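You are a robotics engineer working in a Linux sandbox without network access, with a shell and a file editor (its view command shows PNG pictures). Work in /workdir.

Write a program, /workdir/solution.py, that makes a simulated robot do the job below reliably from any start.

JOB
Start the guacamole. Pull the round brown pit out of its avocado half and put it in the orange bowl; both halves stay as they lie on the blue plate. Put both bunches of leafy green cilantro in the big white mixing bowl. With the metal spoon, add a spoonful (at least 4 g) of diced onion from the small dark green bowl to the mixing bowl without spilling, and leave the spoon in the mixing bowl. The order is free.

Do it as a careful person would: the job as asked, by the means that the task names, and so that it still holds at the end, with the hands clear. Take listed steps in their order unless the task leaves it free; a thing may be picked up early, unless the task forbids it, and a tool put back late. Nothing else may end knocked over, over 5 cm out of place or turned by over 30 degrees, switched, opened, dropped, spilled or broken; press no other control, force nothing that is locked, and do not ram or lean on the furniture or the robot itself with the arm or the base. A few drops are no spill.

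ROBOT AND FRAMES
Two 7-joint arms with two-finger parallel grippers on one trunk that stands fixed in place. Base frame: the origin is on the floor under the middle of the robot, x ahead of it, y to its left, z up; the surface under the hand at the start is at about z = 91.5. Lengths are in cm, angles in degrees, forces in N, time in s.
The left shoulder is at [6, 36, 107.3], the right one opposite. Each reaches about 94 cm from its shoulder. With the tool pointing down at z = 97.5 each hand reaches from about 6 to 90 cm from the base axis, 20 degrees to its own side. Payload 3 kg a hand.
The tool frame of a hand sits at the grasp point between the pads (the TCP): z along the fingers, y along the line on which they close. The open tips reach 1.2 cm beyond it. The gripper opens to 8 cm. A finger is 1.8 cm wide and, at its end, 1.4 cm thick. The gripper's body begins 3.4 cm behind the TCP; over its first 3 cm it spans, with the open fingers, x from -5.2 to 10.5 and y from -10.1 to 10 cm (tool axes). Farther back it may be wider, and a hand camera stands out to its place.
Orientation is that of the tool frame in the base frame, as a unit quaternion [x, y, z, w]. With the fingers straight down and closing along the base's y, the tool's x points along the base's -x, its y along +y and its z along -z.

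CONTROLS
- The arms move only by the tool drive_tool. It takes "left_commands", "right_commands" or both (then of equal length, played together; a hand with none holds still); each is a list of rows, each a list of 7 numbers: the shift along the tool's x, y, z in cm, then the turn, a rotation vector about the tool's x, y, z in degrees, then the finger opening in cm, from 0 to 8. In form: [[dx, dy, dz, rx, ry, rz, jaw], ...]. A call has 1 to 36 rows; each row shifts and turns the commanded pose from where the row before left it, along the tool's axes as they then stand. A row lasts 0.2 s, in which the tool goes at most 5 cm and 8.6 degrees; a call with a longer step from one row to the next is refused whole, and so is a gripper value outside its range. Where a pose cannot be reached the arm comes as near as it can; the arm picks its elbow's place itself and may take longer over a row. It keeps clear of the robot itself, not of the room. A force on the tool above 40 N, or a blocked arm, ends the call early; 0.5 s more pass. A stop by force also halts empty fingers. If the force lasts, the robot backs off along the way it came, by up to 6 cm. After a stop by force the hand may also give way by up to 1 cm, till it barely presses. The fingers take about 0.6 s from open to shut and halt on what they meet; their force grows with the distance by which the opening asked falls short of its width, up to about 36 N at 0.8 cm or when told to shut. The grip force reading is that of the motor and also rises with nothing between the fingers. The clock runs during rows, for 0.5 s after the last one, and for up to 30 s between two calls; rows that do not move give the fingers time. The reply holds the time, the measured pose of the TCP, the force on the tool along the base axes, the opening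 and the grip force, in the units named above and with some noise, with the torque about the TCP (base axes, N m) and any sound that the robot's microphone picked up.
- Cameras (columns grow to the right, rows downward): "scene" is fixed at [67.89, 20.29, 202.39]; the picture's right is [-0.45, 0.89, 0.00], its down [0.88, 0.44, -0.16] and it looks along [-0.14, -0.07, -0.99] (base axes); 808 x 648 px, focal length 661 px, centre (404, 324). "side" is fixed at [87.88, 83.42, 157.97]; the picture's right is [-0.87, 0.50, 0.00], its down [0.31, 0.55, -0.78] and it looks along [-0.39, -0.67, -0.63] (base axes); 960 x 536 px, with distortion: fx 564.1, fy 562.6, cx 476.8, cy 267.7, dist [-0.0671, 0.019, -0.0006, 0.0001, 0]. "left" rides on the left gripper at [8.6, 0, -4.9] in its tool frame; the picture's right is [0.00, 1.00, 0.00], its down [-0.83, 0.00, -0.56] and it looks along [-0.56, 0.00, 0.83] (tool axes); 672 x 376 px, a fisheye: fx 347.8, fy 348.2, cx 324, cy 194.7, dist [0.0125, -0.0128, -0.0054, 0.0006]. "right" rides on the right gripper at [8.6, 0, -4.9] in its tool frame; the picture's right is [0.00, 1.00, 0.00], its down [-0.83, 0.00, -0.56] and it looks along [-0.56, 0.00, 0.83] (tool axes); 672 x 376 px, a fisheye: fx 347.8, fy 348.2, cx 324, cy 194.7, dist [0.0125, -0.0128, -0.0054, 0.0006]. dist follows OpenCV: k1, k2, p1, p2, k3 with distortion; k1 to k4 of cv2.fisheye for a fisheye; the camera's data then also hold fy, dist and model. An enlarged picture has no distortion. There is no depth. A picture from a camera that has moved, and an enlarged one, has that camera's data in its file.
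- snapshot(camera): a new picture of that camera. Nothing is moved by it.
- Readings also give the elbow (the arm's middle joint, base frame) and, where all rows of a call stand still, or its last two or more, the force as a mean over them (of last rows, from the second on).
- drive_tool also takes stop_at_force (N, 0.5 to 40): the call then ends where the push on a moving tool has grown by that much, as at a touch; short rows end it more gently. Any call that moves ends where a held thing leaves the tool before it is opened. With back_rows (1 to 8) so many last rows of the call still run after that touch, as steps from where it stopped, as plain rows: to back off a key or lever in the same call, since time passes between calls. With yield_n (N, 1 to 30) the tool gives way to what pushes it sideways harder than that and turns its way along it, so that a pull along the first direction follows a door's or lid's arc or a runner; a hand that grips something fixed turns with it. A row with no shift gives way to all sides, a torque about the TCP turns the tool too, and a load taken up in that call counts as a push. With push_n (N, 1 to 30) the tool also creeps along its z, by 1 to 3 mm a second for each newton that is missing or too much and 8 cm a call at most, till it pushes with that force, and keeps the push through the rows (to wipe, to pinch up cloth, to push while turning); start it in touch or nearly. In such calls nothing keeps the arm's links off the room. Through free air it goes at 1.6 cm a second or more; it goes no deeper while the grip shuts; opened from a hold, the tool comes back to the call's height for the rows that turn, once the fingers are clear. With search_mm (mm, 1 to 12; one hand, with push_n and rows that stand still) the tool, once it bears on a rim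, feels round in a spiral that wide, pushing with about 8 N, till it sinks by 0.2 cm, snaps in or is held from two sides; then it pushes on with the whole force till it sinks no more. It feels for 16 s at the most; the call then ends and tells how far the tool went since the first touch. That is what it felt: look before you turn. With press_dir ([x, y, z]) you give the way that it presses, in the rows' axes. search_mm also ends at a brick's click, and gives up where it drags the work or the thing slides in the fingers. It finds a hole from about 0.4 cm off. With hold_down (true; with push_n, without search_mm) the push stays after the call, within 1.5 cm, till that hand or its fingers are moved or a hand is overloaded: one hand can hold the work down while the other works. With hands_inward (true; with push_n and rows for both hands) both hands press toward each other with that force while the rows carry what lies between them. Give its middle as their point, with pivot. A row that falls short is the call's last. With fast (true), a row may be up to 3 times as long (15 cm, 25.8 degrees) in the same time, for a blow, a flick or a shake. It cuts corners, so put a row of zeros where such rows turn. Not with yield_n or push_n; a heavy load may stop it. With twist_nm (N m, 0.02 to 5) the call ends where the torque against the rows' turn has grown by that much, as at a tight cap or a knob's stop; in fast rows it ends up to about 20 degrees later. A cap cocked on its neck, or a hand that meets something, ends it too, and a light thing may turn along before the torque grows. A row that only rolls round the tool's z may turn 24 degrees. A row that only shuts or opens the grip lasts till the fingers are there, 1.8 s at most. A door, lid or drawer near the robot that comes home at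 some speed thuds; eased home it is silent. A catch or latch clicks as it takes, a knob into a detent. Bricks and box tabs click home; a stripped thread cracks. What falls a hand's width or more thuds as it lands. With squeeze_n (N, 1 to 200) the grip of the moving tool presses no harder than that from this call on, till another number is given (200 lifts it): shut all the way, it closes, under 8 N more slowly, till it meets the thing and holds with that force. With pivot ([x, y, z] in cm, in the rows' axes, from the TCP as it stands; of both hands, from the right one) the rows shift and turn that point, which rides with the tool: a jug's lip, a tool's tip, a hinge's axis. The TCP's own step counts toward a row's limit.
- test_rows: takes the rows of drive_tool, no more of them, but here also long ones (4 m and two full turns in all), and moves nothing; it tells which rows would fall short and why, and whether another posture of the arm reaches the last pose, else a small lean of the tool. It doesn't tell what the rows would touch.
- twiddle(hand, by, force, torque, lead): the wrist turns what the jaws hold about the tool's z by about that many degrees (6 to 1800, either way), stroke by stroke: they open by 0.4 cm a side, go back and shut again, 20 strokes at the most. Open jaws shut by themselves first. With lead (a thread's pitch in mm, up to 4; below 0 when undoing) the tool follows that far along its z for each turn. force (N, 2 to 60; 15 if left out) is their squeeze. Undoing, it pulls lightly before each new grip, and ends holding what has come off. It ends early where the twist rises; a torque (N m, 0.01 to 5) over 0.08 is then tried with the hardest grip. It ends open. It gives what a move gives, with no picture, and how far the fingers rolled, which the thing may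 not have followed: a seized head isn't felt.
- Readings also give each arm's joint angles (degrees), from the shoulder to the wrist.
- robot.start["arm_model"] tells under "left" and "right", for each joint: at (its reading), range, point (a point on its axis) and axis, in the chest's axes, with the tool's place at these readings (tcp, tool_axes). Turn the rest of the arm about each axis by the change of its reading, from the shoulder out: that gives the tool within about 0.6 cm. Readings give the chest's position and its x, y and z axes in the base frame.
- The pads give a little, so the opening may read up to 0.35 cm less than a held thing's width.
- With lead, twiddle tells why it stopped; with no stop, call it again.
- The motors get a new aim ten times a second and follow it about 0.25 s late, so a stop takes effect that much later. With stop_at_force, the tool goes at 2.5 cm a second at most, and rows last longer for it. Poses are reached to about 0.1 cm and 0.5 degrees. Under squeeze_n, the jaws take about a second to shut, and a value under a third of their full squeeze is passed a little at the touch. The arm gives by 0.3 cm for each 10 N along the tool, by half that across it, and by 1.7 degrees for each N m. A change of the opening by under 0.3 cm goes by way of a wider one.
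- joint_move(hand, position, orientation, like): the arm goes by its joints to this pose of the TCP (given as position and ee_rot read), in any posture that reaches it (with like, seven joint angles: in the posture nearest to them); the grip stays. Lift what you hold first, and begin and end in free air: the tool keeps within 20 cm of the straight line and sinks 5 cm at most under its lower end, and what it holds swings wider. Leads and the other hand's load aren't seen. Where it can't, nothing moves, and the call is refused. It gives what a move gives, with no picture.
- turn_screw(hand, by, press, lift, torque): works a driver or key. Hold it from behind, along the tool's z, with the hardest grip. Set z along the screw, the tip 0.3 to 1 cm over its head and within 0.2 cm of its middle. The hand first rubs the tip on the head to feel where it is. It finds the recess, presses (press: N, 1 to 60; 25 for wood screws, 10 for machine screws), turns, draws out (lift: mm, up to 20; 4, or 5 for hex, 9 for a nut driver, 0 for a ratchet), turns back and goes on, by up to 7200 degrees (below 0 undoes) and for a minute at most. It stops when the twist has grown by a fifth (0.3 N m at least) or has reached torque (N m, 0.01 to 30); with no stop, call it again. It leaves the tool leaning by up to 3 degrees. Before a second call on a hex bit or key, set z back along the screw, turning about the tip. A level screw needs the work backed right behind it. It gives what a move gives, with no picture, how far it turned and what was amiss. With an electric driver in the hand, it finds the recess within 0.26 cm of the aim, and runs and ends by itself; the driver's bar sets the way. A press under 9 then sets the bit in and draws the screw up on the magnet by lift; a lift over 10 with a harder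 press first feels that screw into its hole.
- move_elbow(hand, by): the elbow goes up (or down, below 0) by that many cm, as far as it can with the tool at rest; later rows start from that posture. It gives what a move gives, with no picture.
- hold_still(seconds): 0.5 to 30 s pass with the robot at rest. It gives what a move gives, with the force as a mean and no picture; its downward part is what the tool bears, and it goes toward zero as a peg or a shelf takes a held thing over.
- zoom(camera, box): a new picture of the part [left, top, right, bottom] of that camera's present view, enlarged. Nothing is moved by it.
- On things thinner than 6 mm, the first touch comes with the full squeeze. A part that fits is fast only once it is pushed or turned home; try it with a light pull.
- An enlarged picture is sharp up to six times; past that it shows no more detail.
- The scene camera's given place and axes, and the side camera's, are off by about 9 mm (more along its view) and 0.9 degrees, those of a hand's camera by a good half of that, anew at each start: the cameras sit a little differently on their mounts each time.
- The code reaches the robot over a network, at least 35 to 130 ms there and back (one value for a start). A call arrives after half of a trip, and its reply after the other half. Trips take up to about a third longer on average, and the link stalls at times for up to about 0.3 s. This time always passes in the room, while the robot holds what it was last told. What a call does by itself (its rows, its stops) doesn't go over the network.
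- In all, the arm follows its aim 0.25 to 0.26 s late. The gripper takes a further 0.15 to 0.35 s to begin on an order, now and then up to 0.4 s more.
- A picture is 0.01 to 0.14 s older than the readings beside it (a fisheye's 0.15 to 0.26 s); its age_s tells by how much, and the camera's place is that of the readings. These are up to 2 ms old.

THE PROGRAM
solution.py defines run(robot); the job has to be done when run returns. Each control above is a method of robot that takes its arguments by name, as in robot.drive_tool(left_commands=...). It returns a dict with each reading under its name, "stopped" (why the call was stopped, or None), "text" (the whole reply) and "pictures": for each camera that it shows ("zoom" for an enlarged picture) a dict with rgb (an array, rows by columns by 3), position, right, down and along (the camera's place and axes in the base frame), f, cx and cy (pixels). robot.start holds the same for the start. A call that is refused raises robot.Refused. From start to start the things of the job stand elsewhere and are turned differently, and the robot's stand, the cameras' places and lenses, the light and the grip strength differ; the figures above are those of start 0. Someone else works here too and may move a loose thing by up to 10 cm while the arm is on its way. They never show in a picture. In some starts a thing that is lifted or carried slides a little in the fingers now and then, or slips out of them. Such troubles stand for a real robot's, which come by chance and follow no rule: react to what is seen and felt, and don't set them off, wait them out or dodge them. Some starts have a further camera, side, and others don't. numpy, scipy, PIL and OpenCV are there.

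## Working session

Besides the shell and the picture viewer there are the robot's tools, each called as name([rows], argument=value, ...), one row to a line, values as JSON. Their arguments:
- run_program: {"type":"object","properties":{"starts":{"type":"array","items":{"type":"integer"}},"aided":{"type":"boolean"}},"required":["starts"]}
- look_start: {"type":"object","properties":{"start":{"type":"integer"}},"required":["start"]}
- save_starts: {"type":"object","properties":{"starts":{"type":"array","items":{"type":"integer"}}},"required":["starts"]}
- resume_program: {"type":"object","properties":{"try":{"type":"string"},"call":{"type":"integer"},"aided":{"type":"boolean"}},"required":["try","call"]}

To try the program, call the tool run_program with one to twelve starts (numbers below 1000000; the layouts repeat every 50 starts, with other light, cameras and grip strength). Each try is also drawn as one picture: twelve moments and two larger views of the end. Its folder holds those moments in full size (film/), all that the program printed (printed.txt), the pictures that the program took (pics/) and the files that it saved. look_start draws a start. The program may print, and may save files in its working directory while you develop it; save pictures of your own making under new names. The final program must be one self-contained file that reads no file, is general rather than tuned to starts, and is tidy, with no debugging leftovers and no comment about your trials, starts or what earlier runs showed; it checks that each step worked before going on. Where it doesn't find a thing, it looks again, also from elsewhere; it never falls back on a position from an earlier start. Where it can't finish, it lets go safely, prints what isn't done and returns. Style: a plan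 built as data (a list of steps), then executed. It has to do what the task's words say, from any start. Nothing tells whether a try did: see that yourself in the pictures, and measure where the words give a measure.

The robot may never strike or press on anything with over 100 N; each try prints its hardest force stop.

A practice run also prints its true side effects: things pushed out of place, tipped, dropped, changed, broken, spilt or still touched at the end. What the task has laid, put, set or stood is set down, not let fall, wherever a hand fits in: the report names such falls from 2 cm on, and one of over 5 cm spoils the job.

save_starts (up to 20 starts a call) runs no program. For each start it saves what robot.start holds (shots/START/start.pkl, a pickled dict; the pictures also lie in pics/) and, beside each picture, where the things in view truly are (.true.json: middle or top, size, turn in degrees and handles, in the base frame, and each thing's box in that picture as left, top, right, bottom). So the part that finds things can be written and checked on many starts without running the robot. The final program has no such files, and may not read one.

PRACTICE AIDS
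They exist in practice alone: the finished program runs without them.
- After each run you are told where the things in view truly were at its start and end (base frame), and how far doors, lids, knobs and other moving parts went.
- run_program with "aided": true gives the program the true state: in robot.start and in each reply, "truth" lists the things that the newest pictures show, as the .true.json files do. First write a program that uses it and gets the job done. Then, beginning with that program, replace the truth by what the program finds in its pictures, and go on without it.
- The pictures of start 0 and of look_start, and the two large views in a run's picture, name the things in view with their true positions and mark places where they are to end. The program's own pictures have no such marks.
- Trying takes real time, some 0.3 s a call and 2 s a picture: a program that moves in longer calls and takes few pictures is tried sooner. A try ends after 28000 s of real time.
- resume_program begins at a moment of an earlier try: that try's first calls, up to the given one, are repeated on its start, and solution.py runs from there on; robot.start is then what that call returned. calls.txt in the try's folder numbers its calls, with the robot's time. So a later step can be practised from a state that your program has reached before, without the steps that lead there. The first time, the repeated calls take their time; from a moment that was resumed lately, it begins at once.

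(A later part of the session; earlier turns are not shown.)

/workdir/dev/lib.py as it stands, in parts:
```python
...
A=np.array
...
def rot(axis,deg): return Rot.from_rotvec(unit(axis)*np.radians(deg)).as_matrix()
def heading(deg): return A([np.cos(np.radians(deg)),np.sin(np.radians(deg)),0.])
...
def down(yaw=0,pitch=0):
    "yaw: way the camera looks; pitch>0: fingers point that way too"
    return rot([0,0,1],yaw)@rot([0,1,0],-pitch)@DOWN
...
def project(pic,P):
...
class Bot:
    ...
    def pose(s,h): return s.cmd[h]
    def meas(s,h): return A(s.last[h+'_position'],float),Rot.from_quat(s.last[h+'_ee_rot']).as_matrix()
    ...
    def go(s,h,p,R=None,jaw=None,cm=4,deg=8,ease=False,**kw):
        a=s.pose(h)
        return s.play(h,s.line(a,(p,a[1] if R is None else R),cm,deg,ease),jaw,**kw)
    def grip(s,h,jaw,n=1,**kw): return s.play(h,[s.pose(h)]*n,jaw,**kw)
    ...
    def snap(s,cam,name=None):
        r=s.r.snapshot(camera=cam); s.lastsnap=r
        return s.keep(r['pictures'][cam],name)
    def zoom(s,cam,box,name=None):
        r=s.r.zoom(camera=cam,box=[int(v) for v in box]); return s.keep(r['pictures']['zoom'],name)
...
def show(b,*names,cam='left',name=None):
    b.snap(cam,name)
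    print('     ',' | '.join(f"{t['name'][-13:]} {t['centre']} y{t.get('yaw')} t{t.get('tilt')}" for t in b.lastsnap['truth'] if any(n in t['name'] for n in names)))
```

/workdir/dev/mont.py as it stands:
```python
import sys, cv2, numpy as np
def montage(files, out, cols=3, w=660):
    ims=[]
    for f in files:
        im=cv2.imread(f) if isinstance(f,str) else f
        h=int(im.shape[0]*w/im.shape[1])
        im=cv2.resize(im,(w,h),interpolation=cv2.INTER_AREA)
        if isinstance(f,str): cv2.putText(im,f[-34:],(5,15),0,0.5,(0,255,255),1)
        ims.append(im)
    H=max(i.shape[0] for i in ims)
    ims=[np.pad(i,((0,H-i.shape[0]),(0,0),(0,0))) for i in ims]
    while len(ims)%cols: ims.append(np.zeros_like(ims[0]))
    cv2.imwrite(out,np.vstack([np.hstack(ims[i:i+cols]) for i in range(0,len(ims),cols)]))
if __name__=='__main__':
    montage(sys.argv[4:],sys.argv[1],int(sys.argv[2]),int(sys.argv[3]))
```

```bash
cd /workdir; d=$(ls -d runs/* | tail -1); cat $d/printed.txt | cut -c1-290 | sed 's/lantro bunch//g'; cd $d; python3 ../../dev/mont.py ../../dev/m1.png 3 560 hand.png at0.png up0.png ups0.png in0.png outs0.png ups1.png in1.png outs1.png
```

```text
t2.0 left at [ 59.74  24.86 111.83] err [-0.26 -0.14 -0.17] 0.2deg F [-0.7, -0.4, 0.5] T [0.04, -0.02, 0.01] w 7.99 g 0.0 [9.3, -1.5, 2.3, 113.3, 0.1, 68.3, -13.5] 
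t4.7 left at [ 34.92  49.85 125.09] err [-0.08 -0.15  0.09] 0.5deg F [-0.3, 0.8, 0.0] T [0.02, 0.01, -0.01] w 7.99 g 0.0 [-6.6, -43.0, -12.3, 129.7, -7.9, 92.7, -16.0] 
t6.5 right at [ 61.96 -23.35 107.52] err [-0.04  0.15  0.02] 0.3deg F [-1.0, 0.2, -0.9] T [-0.02, 0.01, -0.04] w 4.2 g 0.1 [16.3, -5.4, -3.6, 133.1, 0.5, 27.4, -2.0] 
t7.5 right at [ 62.04 -23.38 100.65] err [0.04 0.12 0.15] 0.2deg F [-0.3, 0.5, 0.8] T [0.01, -0.04, -0.02] w 4.2 g 0.1 [16.2, 1.2, -3.4, 136.8, 1.6, 17.0, -2.7] 
t10.1 right at [ 62.06 -23.49  96.68] err [0.06 0.01 1.18] 0.3deg F [0.2, 0.0, 0.1] T [-0.03, -0.01, 0.0] w 4.2 g 0.0 [15.9, 5.9, -3.1, 138.0, 2.9, 11.2, -3.9] stopped in row 10 (right hand): the force on the tool changed by as much as was asked; the commanded pose now lies on the row's li
      i [69.8, -21.5, 96.7] y180.0 t0 | mixing bowl [77.0, 19.5, 96.3] y180.0 t0 | i [69.2, -27.1, 97.2] y180.0 t0 | lime half [65.4, -32.8, 94.8] y-140.0 t0 | lime half [71.8, -33.4, 94.8] y180.0 t0
t12.7 right at [ 62.03 -23.35  96.91] err [-0.03  0.14  0.23] 0.4deg F [0.2, 0.6, 5.0] T [0.0, 0.02, -0.02] w 0.08 g 0.4 [16.1, 5.6, -3.1, 138.1, 2.7, 11.1, -3.5] 
      i [70.0, -21.6, 96.6] y-179.0 t0 | mixing bowl [77.0, 19.5, 96.3] y180.0 t0 | i [69.2, -27.1, 97.3] y180.0 t0 | lime half [65.4, -32.8, 94.8] y-140.0 t0 | lime half [71.8, -33.4, 94.8] y180.0 t0
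t15.0 right at [ 61.89 -23.71 108.51] err [-0.11 -0.21  0.01] 0.3deg F [-0.4, -1.1, 0.7] T [-0.02, 0.0, -0.01] w 0.07 g 0.1 [15.5, -6.4, -3.1, 132.7, 1.2, 28.7, -2.6] 
      i [70.0, -21.6, 96.7] y-179.0 t0 | mixing bowl [77.0, 19.5, 96.3] y180.0 t0 | i [69.2, -27.1, 97.3] y180.0 t0 | lime half [65.4, -32.8, 94.8] y-140.0 t0 | lime half [71.8, -33.4, 94.8] y180.0 t0
[('right hand out of reach, approached as far as the arm can', 'row 11 (row 11: the arm is stretched; short by 0.6 cm and 0.0 degrees)')]
t18.5 right at [ 68.98  16.6  109.26] err [-0.26 -0.65  0.26] 0.7deg F [0.6, -0.2, 0.9] T [-0.01, 0.01, -0.02] w 0.07 g 0.1 [37.2, 60.2, 9.2, 24.8, -7.0, 82.8, -3.5]  ('right hand out of reach, approached as far as the arm can', 'row 11 (row 11: the arm is stretched; short by 0.6 cm and 0.
      i [70.0, -21.6, 96.7] y-179.0 t0 | mixing bowl [77.0, 19.5, 96.3] y180.0 t0 | i [69.2, -27.1, 97.3] y180.0 t0
t23.4 right at [69.21 17.1  99.81] err [-0.03 -0.15  1.81] 0.4deg F [0.3, -0.5, -0.3] T [0.01, 0.0, -0.02] w 0.07 g 0.1 [36.2, 53.7, 7.2, 50.4, -5.4, 63.9, -3.1] stopped in row 21 (right hand): the force on the tool changed by as much as was asked; the commanded pose now lies on the row's 
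      i [70.0, -21.6, 96.7] y-179.0 t0 | mixing bowl [77.0, 19.5, 96.3] y-180.0 t0 | i [69.2, -27.1, 97.3] y180.0 t0
t25.1 right at [69.21 17.02 99.89] err [ 0.   -0.08  0.08] 0.1deg F [0.5, 0.2, 0.2] T [0.0, 0.05, -0.01] w 4.47 g 0.0 [36.1, 53.3, 7.2, 51.0, -5.4, 63.6, -3.1] 
      i [70.0, -21.6, 96.7] y-179.0 t0 | mixing bowl [75.6, 19.5, 96.3] y172.0 t0 | i [69.2, -27.1, 97.3] y180.0 t0
t26.8 right at [ 68.58  16.53 104.79] err [-0.02  0.03  0.07] 0.0deg F [0.2, -0.4, 0.2] T [0.0, -0.02, 0.02] w 4.48 g 0.1 [36.1, 50.0, 7.4, 49.8, -5.2, 68.2, -3.1] 
t29.0 right at [ 57.23   7.85 111.95] err [-0.16 -0.02  0.14] 0.2deg F [-0.2, 0.0, -0.3] T [0.04, -0.03, -0.01] w 4.48 g 0.1 [31.8, 14.1, 9.5, 96.4, -1.8, 57.6, -3.1] 
      i [70.0, -21.6, 96.7] y-179.0 t0 | mixing bowl [75.6, 19.5, 96.3] y172.0 t0 | i [69.2, -27.1, 97.3] y180.0 t0 | lime half [65.4, -32.8, 94.8] y-140.0 t0
t31.8 right at [ 61.93 -28.29 107.7 ] err [ 0.13 -0.09  0.2 ] 0.4deg F [0.1, 0.5, -0.6] T [-0.05, -0.04, -0.01] w 4.16 g 0.0 [13.5, -7.0, -5.4, 134.4, -8.2, 28.1, 14.0] 
t33.6 right at [ 61.95 -28.28 100.74] err [ 0.15 -0.08  0.24] 0.2deg F [0.1, -0.3, 0.0] T [0.03, -0.01, -0.01] w 4.16 g 0.0 [12.7, -0.3, -5.3, 138.3, -10.5, 17.6, 16.4] 
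t36.3 right at [ 61.89 -28.25  96.58] err [ 0.09 -0.05  1.08] 0.1deg F [0.2, -0.2, 0.3] T [-0.01, 0.03, 0.02] w 4.16 g 0.0 [12.5, 4.6, -5.6, 139.5, -13.2, 11.5, 19.4] stopped in row 10 (right hand): the force on the tool changed by as much as was asked; the commanded pose now lies on the r
      i [70.0, -21.6, 96.7] y-179.0 t0 | mixing bowl [75.6, 19.5, 96.3] y172.0 t0 | i [69.2, -27.1, 97.3] y180.0 t0 | lime half [65.9, -33.1, 94.8] y-140.0 t0 | lime half [71.8, -33.4, 94.8] y180.0 t0
t38.9 right at [ 61.9  -28.28  96.66] err [ 0.01 -0.03  0.08] 0.1deg F [0.9, -0.5, 2.4] T [-0.01, 0.0, 0.05] w 0.0 g 0.0 [12.5, 4.6, -5.6, 139.5, -13.4, 11.5, 19.6] 
      i [70.0, -21.6, 96.7] y-180.0 t0 | mixing bowl [75.6, 19.5, 96.3] y172.0 t0 | i [69.4, -26.8, 97.2] y176.0 t0 | lime half [65.9, -33.1, 94.8] y-140.0 t0 | lime half [71.8, -33.4, 94.8] y180.0 t0
t41.2 right at [ 61.85 -28.18 108.49] err [ 0.05  0.02 -0.01] 0.1deg F [-0.2, -0.2, -1.5] T [-0.03, 0.0, 0.0] w 0.0 g 0.2 [12.9, -7.7, -4.5, 133.9, -8.6, 29.3, 14.8] 
      i [70.0, -21.6, 96.7] y-180.0 t0 | mixing bowl [75.6, 19.5, 96.3] y172.0 t0 | i [69.3, -26.8, 97.3] y176.0 t0 | lime half [65.9, -33.1, 94.8] y-140.0 t0 | lime half [71.8, -33.4, 94.8] y180.0 t0
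[('right hand out of reach, approached as far as the arm can', 'row 11 (row 11: the arm is stretched; short by 0.6 cm and 1.0 degrees)')]
t45.3 right at [ 72.6   11.82 108.99] err [-0.34 -0.7  -0.01] 0.6deg F [0.0, -0.1, 0.3] T [0.02, 0.05, -0.03] w 0.0 g 0.2 [32.9, 58.6, 9.3, 28.0, -8.0, 81.6, -0.2]  ('right hand out of reach, approached as far as the arm can', 'row 11 (row 11: the arm is stretched; short by 0.6 cm and 1.0 
      i [70.0, -21.6, 96.7] y-180.0 t0 | mixing bowl [75.6, 19.5, 96.3] y172.0 t0 | i [69.3, -26.8, 97.3] y176.0 t0
t51.4 right at [72.9  12.77 98.01] err [-0.04  0.25  0.01] 0.2deg F [0.2, -0.3, 0.3] T [-0.01, 0.0, -0.04] w 0.0 g 0.1 [31.4, 55.4, 9.3, 50.2, -8.3, 62.8, 1.0] 
      i [70.0, -21.6, 96.7] y-180.0 t0 | mixing bowl [75.6, 19.5, 96.3] y172.0 t0 | i [69.3, -26.8, 97.3] y176.0 t0
t52.8 right at [72.91 12.76 98.01] err [-0.03  0.24  0.01] 0.2deg F [0.0, 0.0, -0.1] T [0.01, -0.01, 0.0] w 4.5 g 0.0 [31.4, 55.4, 9.3, 50.3, -8.3, 62.7, 0.9] 
      i [70.0, -21.6, 96.7] y-180.0 t0 | mixing bowl [75.4, 18.2, 96.3] y180.0 t0 | i [69.3, -26.8, 97.3] y176.0 t0
t54.5 right at [ 72.31  12.13 102.92] err [0.03 0.12 0.01] 0.2deg F [0.4, -0.5, -0.6] T [0.01, 0.02, 0.0] w 4.5 g 0.1 [31.0, 51.1, 9.6, 50.6, -7.9, 66.6, 0.7] 
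t56.0 right at [ 61.02   3.53 110.12] err [-0.1   0.25  0.12] 0.4deg F [-0.6, -0.2, 0.3] T [0.02, 0.0, 0.0] w 4.5 g 0.1 [24.9, 15.3, 12.0, 97.7, -3.6, 55.1, -0.1] 
      i [70.0, -21.6, 96.7] y-180.0 t0 | mixing bowl [75.4, 18.2, 96.3] y180.0 t0 | i [69.3, -26.8, 97.3] y176.0 t0 | lime half [65.9, -33.1, 94.8] y-140.0 t0 | lime half [71.8, -33.4, 94.8] y180.0 t0
```

View /workdir/dev/m1.png

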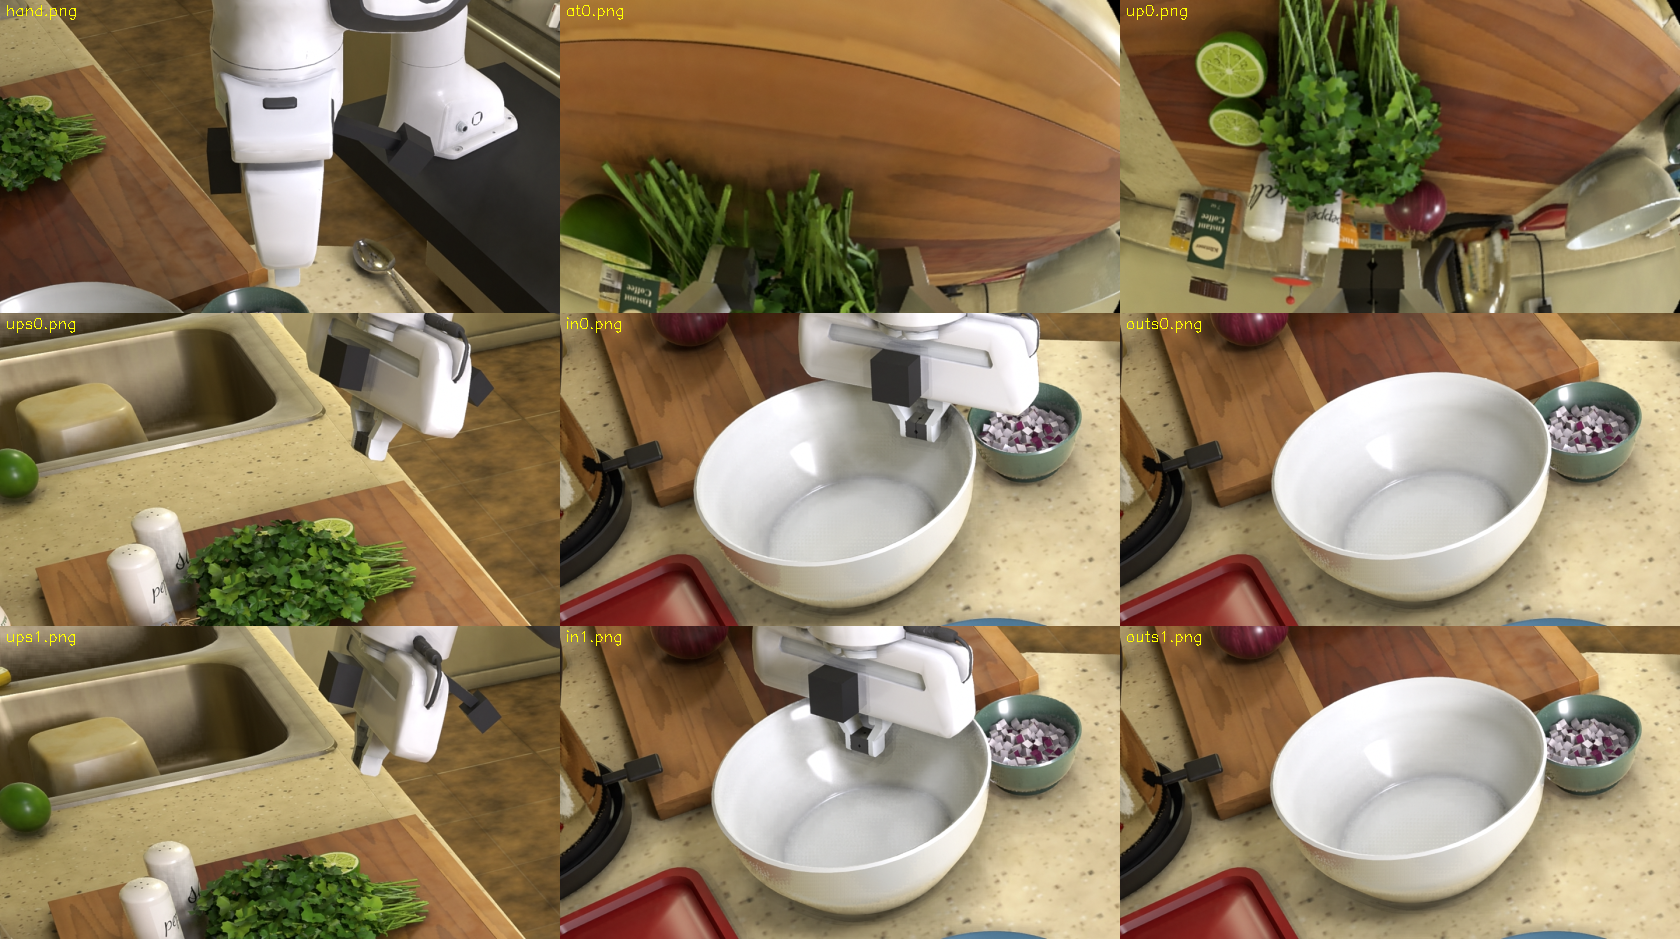

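```bash
cd /workdir; cat > solution.py <<'E'
import sys, os, time
sys.path.insert(0,'/workdir/dev')
from lib import *
def run(robot):
    b=Bot(robot); S=robot.start
    def see(n=None): show(b,'cilantro',cam='right',name=n)
    R=rot([1,0,0],-15)@down(0,15)
    tip=A([.9,-1.4,1.2]); 
    c=[R@A([sx*.9,sy*1.4,1.2]) for sx in(-1,1) for sy in(-1,1)]; c=min(c,key=lambda v:v[2]); print(c)
    b.go('right',[60,-20,103],R,jaw=0)
    for x in (60.5,62.5,64.5):
        out=[]
        for y in np.arange(-20.5,-31,-1.):
            top=97.3 if x<64 else 99.5
            b.go('right',A([x,y,top])-c,R,say=False)
            b.go('right',A([x,y,93.3])-c,R,cm=.3,stop_at_force=2,say=False)
            out.append((b.meas('right')[0]+c)[2]-93.5)
            b.go('right',A([x,y,top])-c,R,say=False)
        print(x,np.round(out,1)); see()
E
```

```text
(no output)
```

run_program(starts=[0], aided=true)

```text
start 0: the program ran to its end; ended at 143 s after 103 calls; force stops 0; side effects: lime half was pushed out of place; picture: runs/012_start0/film.png
truly, at the start (base frame, cm): avocado pit middle [77.0, 40.2, 95.3], turned 180.0 degrees; serving bowl middle [53.5, 45.7, 94.3], turned 121.0 degrees; cilantro bunch middle [69.8, -21.5, 96.7], turned 180.0 degrees; mixing bowl middle [77.0, 19.5, 96.3], turned 180.0 degrees; cilantro bunch middle [69.1, -27.1, 97.3], turned 180.0 degrees; spoon middle [42.7, 15.9, 92.4], turned -93.0 degrees; onion prep bowl middle [59.5, 17.0, 94.0], turned 180.0 degrees; cutting board middle [72.3, -19.0, 92.5], turned -179.0 degrees; lime half middle [65.4, -32.8, 94.8], turned -140.0 degrees; red onion middle [82.5, -14.7, 96.8], turned -160.0 degrees; lime half middle [71.8, -33.4, 94.8], turned 180.0 degrees; pepper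 shaker middle [83.6, -25.3, 98.0], turned -95.0 degrees; salt shaker middle [80.6, -31.2, 98.0], turned -95.0 degrees
truly, at the end (base frame, cm): avocado pit middle [77.0, 40.2, 95.3], turned 180.0 degrees; serving bowl middle [53.5, 45.7, 94.3], turned 121.0 degrees; cilantro bunch middle [70.0, -21.5, 96.7], turned 180.0 degrees; mixing bowl middle [77.0, 19.5, 96.3], turned 180.0 degrees; cilantro bunch middle [69.3, -27.1, 97.3], turned 179.0 degrees; spoon middle [42.7, 15.9, 92.4], turned -93.0 degrees; onion prep bowl middle [59.5, 17.0, 94.0], turned 180.0 degrees; lime half middle [65.8, -33.2, 95.0], turned -139.0 degrees; lime half middle [71.8, -33.4, 94.8], turned 180.0 degrees; salt shaker middle [80.6, -31.2, 98.0], turned -95.0 degrees; cutting board middle [72.3, -19.0, 92.5], turned -179.0 degrees; pepper shaker middle [83.6, -25.3, 98.0], turned -95.0 degrees; red onion middle [82.5, -14.7, 96.8], turned -160.0 degrees; honey bottle middle [97.0, -22.2, 98.1], turned 55.0 degrees; lid middle [97.0, -22.2, 92.5], turned 55.0 degrees; coffee jar middle [100.4, -43.2, 100.1], turned -92.0 degrees
truly, parts that move: kettle switch turns from 0 (shut) to 14 (open) degrees: 0 at the start, 0 to 0 on the way, 0 at the end
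[-0.55875039  0.99200759 -1.70696191]
t1.8 right at [ 59.86 -20.   103.03] err [-0.14  0.    0.03] 0.3deg F [-0.2, 0.2, 0.1] T [-0.01, -0.01, -0.03] w 0.0 g 27.7  
60.5 [1.  1.4 1.6 1.8 1.5 0.9 1.2 1.4 1.4 1.4 0. ]
      ilantro bunch [69.9, -21.5, 96.7] y-180.0 t0 | ilantro bunch [69.1, -27.1, 97.3] y180.0 t0
62.5 [1.5 1.7 2.  1.9 1.4 1.3 1.6 1.8 1.8 0.8 1.2]
      ilantro bunch [69.9, -21.5, 96.7] y180.0 t0 | ilantro bunch [69.2, -27.1, 97.3] y179.0 t0
64.5 [3.7 3.8 2.9 3.9 4.4 4.7 5.  4.5 2.  1.6 2.2]
      ilantro bunch [70.0, -21.5, 96.7] y180.0 t0 | ilantro bunch [69.3, -27.1, 97.3] y179.0 t0
```

```bash
cd /workdir; cat > solution.py <<'E'
import sys, os, time
sys.path.insert(0,'/workdir/dev')
from lib import *
def run(robot):
    b=Bot(robot); S=robot.start
    side=S['pictures']['side']; mix=A([77,19.5,0])
    def zs(P,name,r=45):
        u=project(side,P)[0]; b.zoom('side',[u[0]-r,u[1]-r*.56,u[0]+r,u[1]+r*.56],name)
    def see(n=None): show(b,'cilantro','mixing',cam='scene',name=n)
    b.go('left',[35,50,125],down(0),say=False)
    for k,(g,yaw,off) in enumerate([(A([62,-23.2,95.15]),12,2),(A([61.5,-28.2,95.15]),0,-2)]):
        R=down(yaw,25)
        b.go('right',g+[0,0,12],R,jaw=3.4,say=False)
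        b.go('right',g+[0,0,4],R,say=False)
        b.go('right',g,R,cm=.5,stop_at_force=10); b.snap('right',f'at{k}'); see()
        b.grip('right',0,squeeze_n=20); see()
        b.go('right',g+[0,0,13],R,cm=1.5); b.snap('right',f'up{k}'); see(); zs(g+[8,0,12],f'ups{k}',120)
        if b.last['right_gripper_width']<.3: continue
        d=38
        q=mix-heading(d)*7.5+heading(d+90)*off
        R=down(d,14)
        b.go('right',q+[0,0,109],R); see()
        b.go('right',q+[0,0,98],R,cm=.5,stop_at_force=2); see(); zs(mix+[0,0,100],f'in{k}',150)
        b.grip('right',3.4); see()
        p,R=b.pose('right'); b.go('right',p-R[:,2]*4+[0,0,1],cm=1,say=False); b.go('right',p-heading(d)*15+[0,0,12],say=False); see(f'out{k}'); zs(mix+[0,0,100],f'outs{k}',150)
E
```

```text
(no output)
```

run_program(starts=[0], aided=true)

```text
start 0: the program ran to its end; ended at 24 s after 23 calls; force stops 0; side effects: cilantro broken; picture: runs/013_start0/film.png
truly, at the start (base frame, cm): avocado pit middle [77.0, 40.2, 95.3], turned 180.0 degrees; serving bowl middle [53.5, 45.7, 94.3], turned 121.0 degrees; cilantro bunch middle [69.8, -21.5, 96.7], turned 180.0 degrees; mixing bowl middle [77.0, 19.5, 96.3], turned 180.0 degrees; cilantro bunch middle [69.1, -27.1, 97.3], turned 180.0 degrees; spoon middle [42.7, 15.9, 92.4], turned -93.0 degrees; onion prep bowl middle [59.5, 17.0, 94.0], turned 180.0 degrees; cutting board middle [72.3, -19.0, 92.5], turned -179.0 degrees; lime half middle [65.4, -32.8, 94.8], turned -140.0 degrees; red onion middle [82.5, -14.7, 96.8], turned -160.0 degrees; lime half middle [71.8, -33.4, 94.8], turned 180.0 degrees; pepper shaker middle [83.6, -25.3, 98.0], turned -95.0 degrees; salt shaker middle [80.6, -31.2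, 98.0], turned -95.0 degrees
truly, at the end (base frame, cm): avocado pit middle [77.0, 40.2, 95.3], turned 180.0 degrees; serving bowl middle [53.5, 45.7, 94.3], turned 121.0 degrees; cilantro bunch middle [69.9, -21.3, 96.7], turned 179.0 degrees; mixing bowl middle [77.0, 19.5, 96.3], turned 180.0 degrees; cilantro bunch middle [69.1, -27.2, 97.0], turned 175.0 degrees; spoon middle [42.7, 15.9, 92.4], turned -93.0 degrees; onion prep bowl middle [59.5, 17.0, 94.0], turned 180.0 degrees; lime half middle [65.4, -32.8, 94.8], turned -140.0 degrees; lime half middle [71.8, -33.4, 94.8], turned 180.0 degrees; cutting board middle [72.3, -19.0, 92.5], turned -179.0 degrees; salt shaker middle [80.6, -31.2, 98.0], turned -95.0 degrees; pepper shaker middle [83.6, -25.3, 98.0], turned -95.0 degrees; red onion middle [82.5, -14.7, 96.8], turned -160.0 degrees; honey bottle middle [97.0, -22.2, 98.1], turned 55.0 degrees; lid middle [97.0, -22.2, 92.5], turned 55.0 degrees; lid middle [100.4, -43.2, 108.0], turned -92.0 degrees
truly, parts that move: kettle switch turns from 0 (shut) to 14 (open) degrees: 0 at the start, 0 to 0 on the way, 0 at the end
t7.4 right at [ 62.03 -23.22  96.35] err [ 0.03 -0.02  1.2 ] 0.2deg F [-0.8, 0.1, 1.0] T [-0.03, -0.05, 0.0] w 3.37 g 0.1  stopped in row 8 (right hand): the force on the tool changed by as much as was asked; the commanded pose now lies on the row's line, as far along as the tool got
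      ilantro bunch [69.8, -21.5, 96.7] y180.0 t0 | mixing bowl [77.0, 19.5, 96.3] y180.0 t0 | ilantro bunch [69.1, -27.2, 97.3] y-180.0 t0
t9.2 right at [ 61.99 -23.13  96.46] err [-0.04  0.09  0.11] 0.1deg F [-0.6, 0.6, 1.3] T [-0.03, -0.01, 0.0] w 1.54 g 18.1  
      ilantro bunch [69.8, -21.3, 96.8] y178.0 t2 | mixing bowl [77.0, 19.5, 96.3] y180.0 t0 | ilantro bunch [69.1, -27.2, 97.3] y-180.0 t0
t10.4 right at [ 61.96 -23.31  97.97] err [ -0.04  -0.11 -10.18] 0.2deg F [-1.3, 0.3, 0.6] T [-0.07, 0.0, -0.02] w 0.0 g 28.2  stopped in row 3 (right hand): the held thing left the tool; the commanded pose is now the measured one
      ilantro bunch [69.9, -21.3, 96.6] y179.0 t0 | mixing bowl [77.0, 19.5, 96.3] y180.0 t0 | ilantro bunch [69.1, -27.2, 97.3] y-180.0 t0
t15.2 right at [ 61.68 -28.16  96.19] err [0.18 0.04 1.04] 0.3deg F [-0.2, 0.1, 0.3] T [-0.01, 0.03, -0.01] w 3.39 g 0.0  stopped in row 8 (right hand): the force on the tool changed by as much as was asked; the commanded pose now lies on the row's line, as far along as the tool got
      ilantro bunch [69.9, -21.3, 96.7] y179.0 t0 | mixing bowl [77.0, 19.5, 96.3] y180.0 t0 | ilantro bunch [69.1, -27.2, 97.2] y-179.0 t0
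t21.0 right at [ 61.63 -28.12  96.65] err [-0.05  0.04  0.46] 0.5deg F [0.1, -0.6, 7.2] T [0.21, 0.0, 0.01] w 1.84 g 18.1  
      ilantro bunch [69.9, -21.3, 96.7] y179.0 t0 | mixing bowl [77.0, 19.5, 96.3] y180.0 t0 | ilantro bunch [69.1, -26.5, 97.6] y180.0 t8
t23.3 right at [ 61.38 -28.08 108.04] err [-0.12  0.12 -0.11] 0.2deg F [-0.3, 0.3, 0.5] T [-0.02, -0.01, 0.0] w 0.0 g 28.1  
      ilantro bunch [69.9, -21.3, 96.7] y179.0 t0 | mixing bowl [77.0, 19.5, 96.3] y180.0 t0 | ilantro bunch [69.1, -27.2, 97.0] y175.0 t3
```

```bash
cd /workdir; d=$(ls -d runs/* | tail -1); cat $d/printed.txt | head -14| cut -c1-190 | sed 's/lantro bunch//g'; cd $d; python3 ../../dev/mont.py ../../dev/m1.png 3 560 at0.png up0.png ups0.png in0.png outs0.png at1.png ups1.png in1.png outs1.png
```

```text
t7.4 right at [ 62.03 -23.22  96.35] err [ 0.03 -0.02  1.2 ] 0.2deg F [-0.8, 0.1, 1.0] T [-0.03, -0.05, 0.0] w 3.37 g 0.1  stopped in row 8 (right hand): the force on the tool changed by as 
      i [69.8, -21.5, 96.7] y180.0 t0 | mixing bowl [77.0, 19.5, 96.3] y180.0 t0 | i [69.1, -27.2, 97.3] y-180.0 t0
t9.2 right at [ 61.99 -23.13  96.46] err [-0.04  0.09  0.11] 0.1deg F [-0.6, 0.6, 1.3] T [-0.03, -0.01, 0.0] w 1.54 g 18.1  
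      i [69.8, -21.3, 96.8] y178.0 t2 | mixing bowl [77.0, 19.5, 96.3] y180.0 t0 | i [69.1, -27.2, 97.3] y-180.0 t0
t10.4 right at [ 61.96 -23.31  97.97] err [ -0.04  -0.11 -10.18] 0.2deg F [-1.3, 0.3, 0.6] T [-0.07, 0.0, -0.02] w 0.0 g 28.2  stopped in row 3 (right hand): the held thing left the tool; th
      i [69.9, -21.3, 96.6] y179.0 t0 | mixing bowl [77.0, 19.5, 96.3] y180.0 t0 | i [69.1, -27.2, 97.3] y-180.0 t0
t15.2 right at [ 61.68 -28.16  96.19] err [0.18 0.04 1.04] 0.3deg F [-0.2, 0.1, 0.3] T [-0.01, 0.03, -0.01] w 3.39 g 0.0  stopped in row 8 (right hand): the force on the tool changed by as m
      i [69.9, -21.3, 96.7] y179.0 t0 | mixing bowl [77.0, 19.5, 96.3] y180.0 t0 | i [69.1, -27.2, 97.2] y-179.0 t0
t21.0 right at [ 61.63 -28.12  96.65] err [-0.05  0.04  0.46] 0.5deg F [0.1, -0.6, 7.2] T [0.21, 0.0, 0.01] w 1.84 g 18.1  
      i [69.9, -21.3, 96.7] y179.0 t0 | mixing bowl [77.0, 19.5, 96.3] y180.0 t0 | i [69.1, -26.5, 97.6] y180.0 t8
t23.3 right at [ 61.38 -28.08 108.04] err [-0.12  0.12 -0.11] 0.2deg F [-0.3, 0.3, 0.5] T [-0.02, -0.01, 0.0] w 0.0 g 28.1  
      i [69.9, -21.3, 96.7] y179.0 t0 | mixing bowl [77.0, 19.5, 96.3] y180.0 t0 | i [69.1, -27.2, 97.0] y175.0 t3[ WARN:0@0.033] global loadsave.cpp:275 findDecoder imread_('in0.png'): can't open/read file: check file path/integrity
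Traceback (most recent call last):
  File "/workdir/runs/013_start0/../../dev/mont.py", line 15, in <module>
    montage(sys.argv[4:],sys.argv[1],int(sys.argv[2]),int(sys.argv[3]))
    ~~~~~~~^^^^^^^^^^^^^^^^^^^^^^^^^^^^^^^^^^^^^^^^^^^^^^^^^^^^^^^^^^^^
  File "/workdir/runs/013_start0/../../dev/mont.py", line 6, in montage
    h=int(im.shape[0]*w/im.shape[1])
          ^^^^^^^^
AttributeError: 'NoneType' object has no attribute 'shape'
```

View /workdir/dev/m1.png

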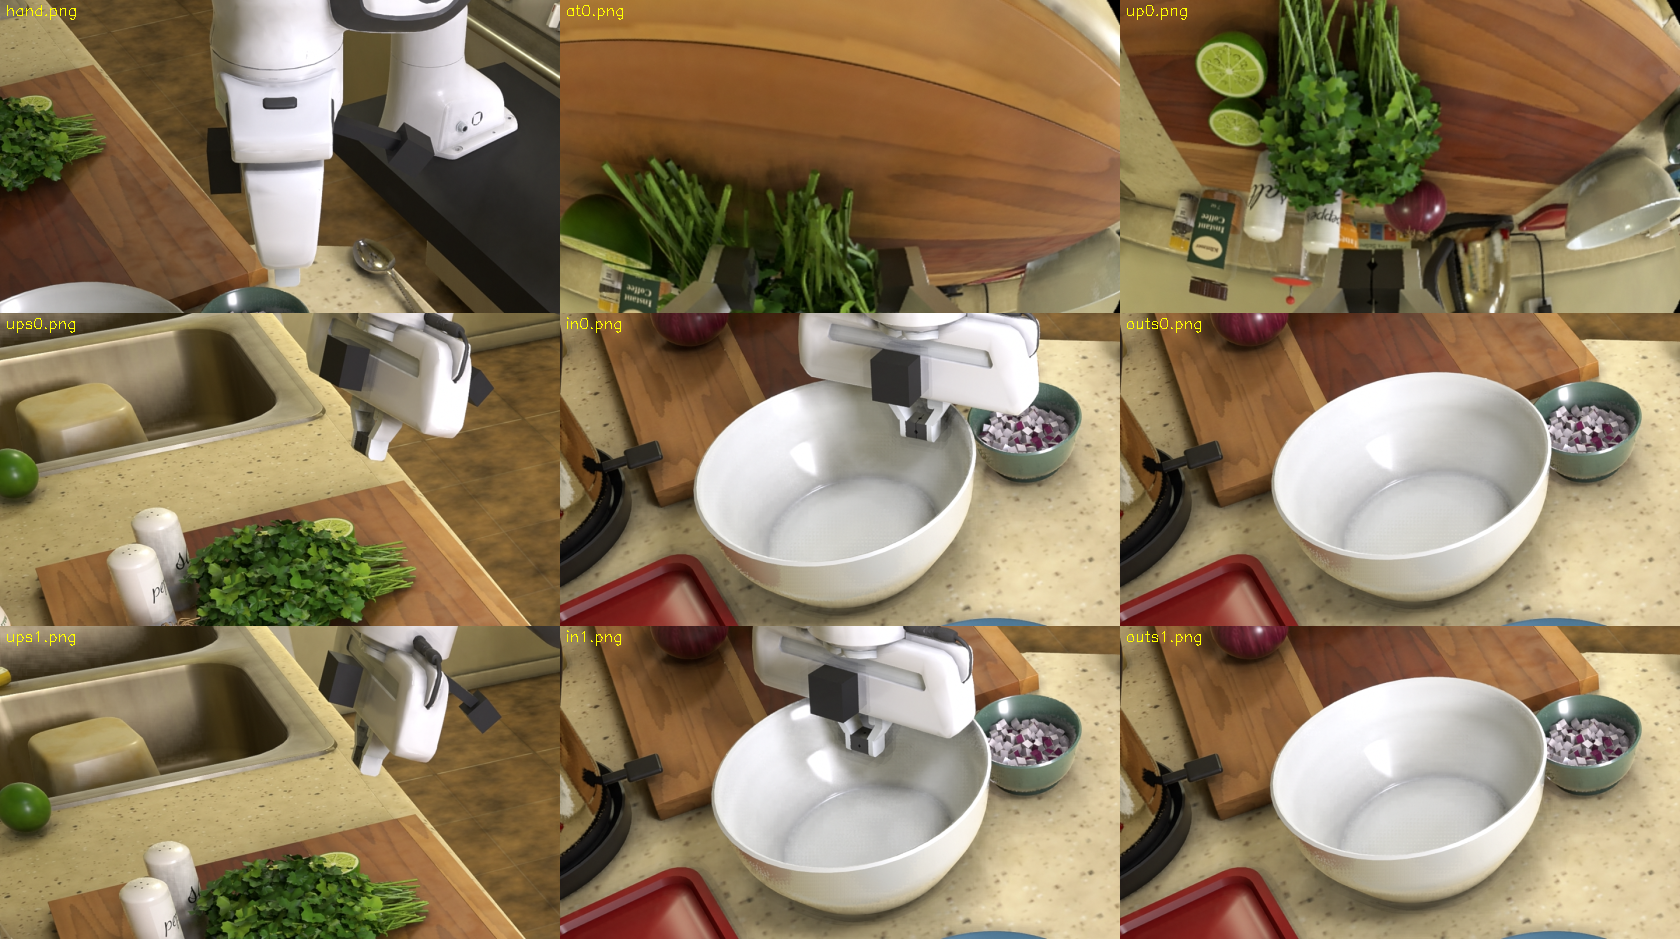

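```bash
cd /workdir/runs/013_start0; python3 ../../dev/mont.py ../../dev/m1.png 2 800 at0.png up0.png at1.png up1.png ups0.png ups1.png
```

```text
(no output)
```

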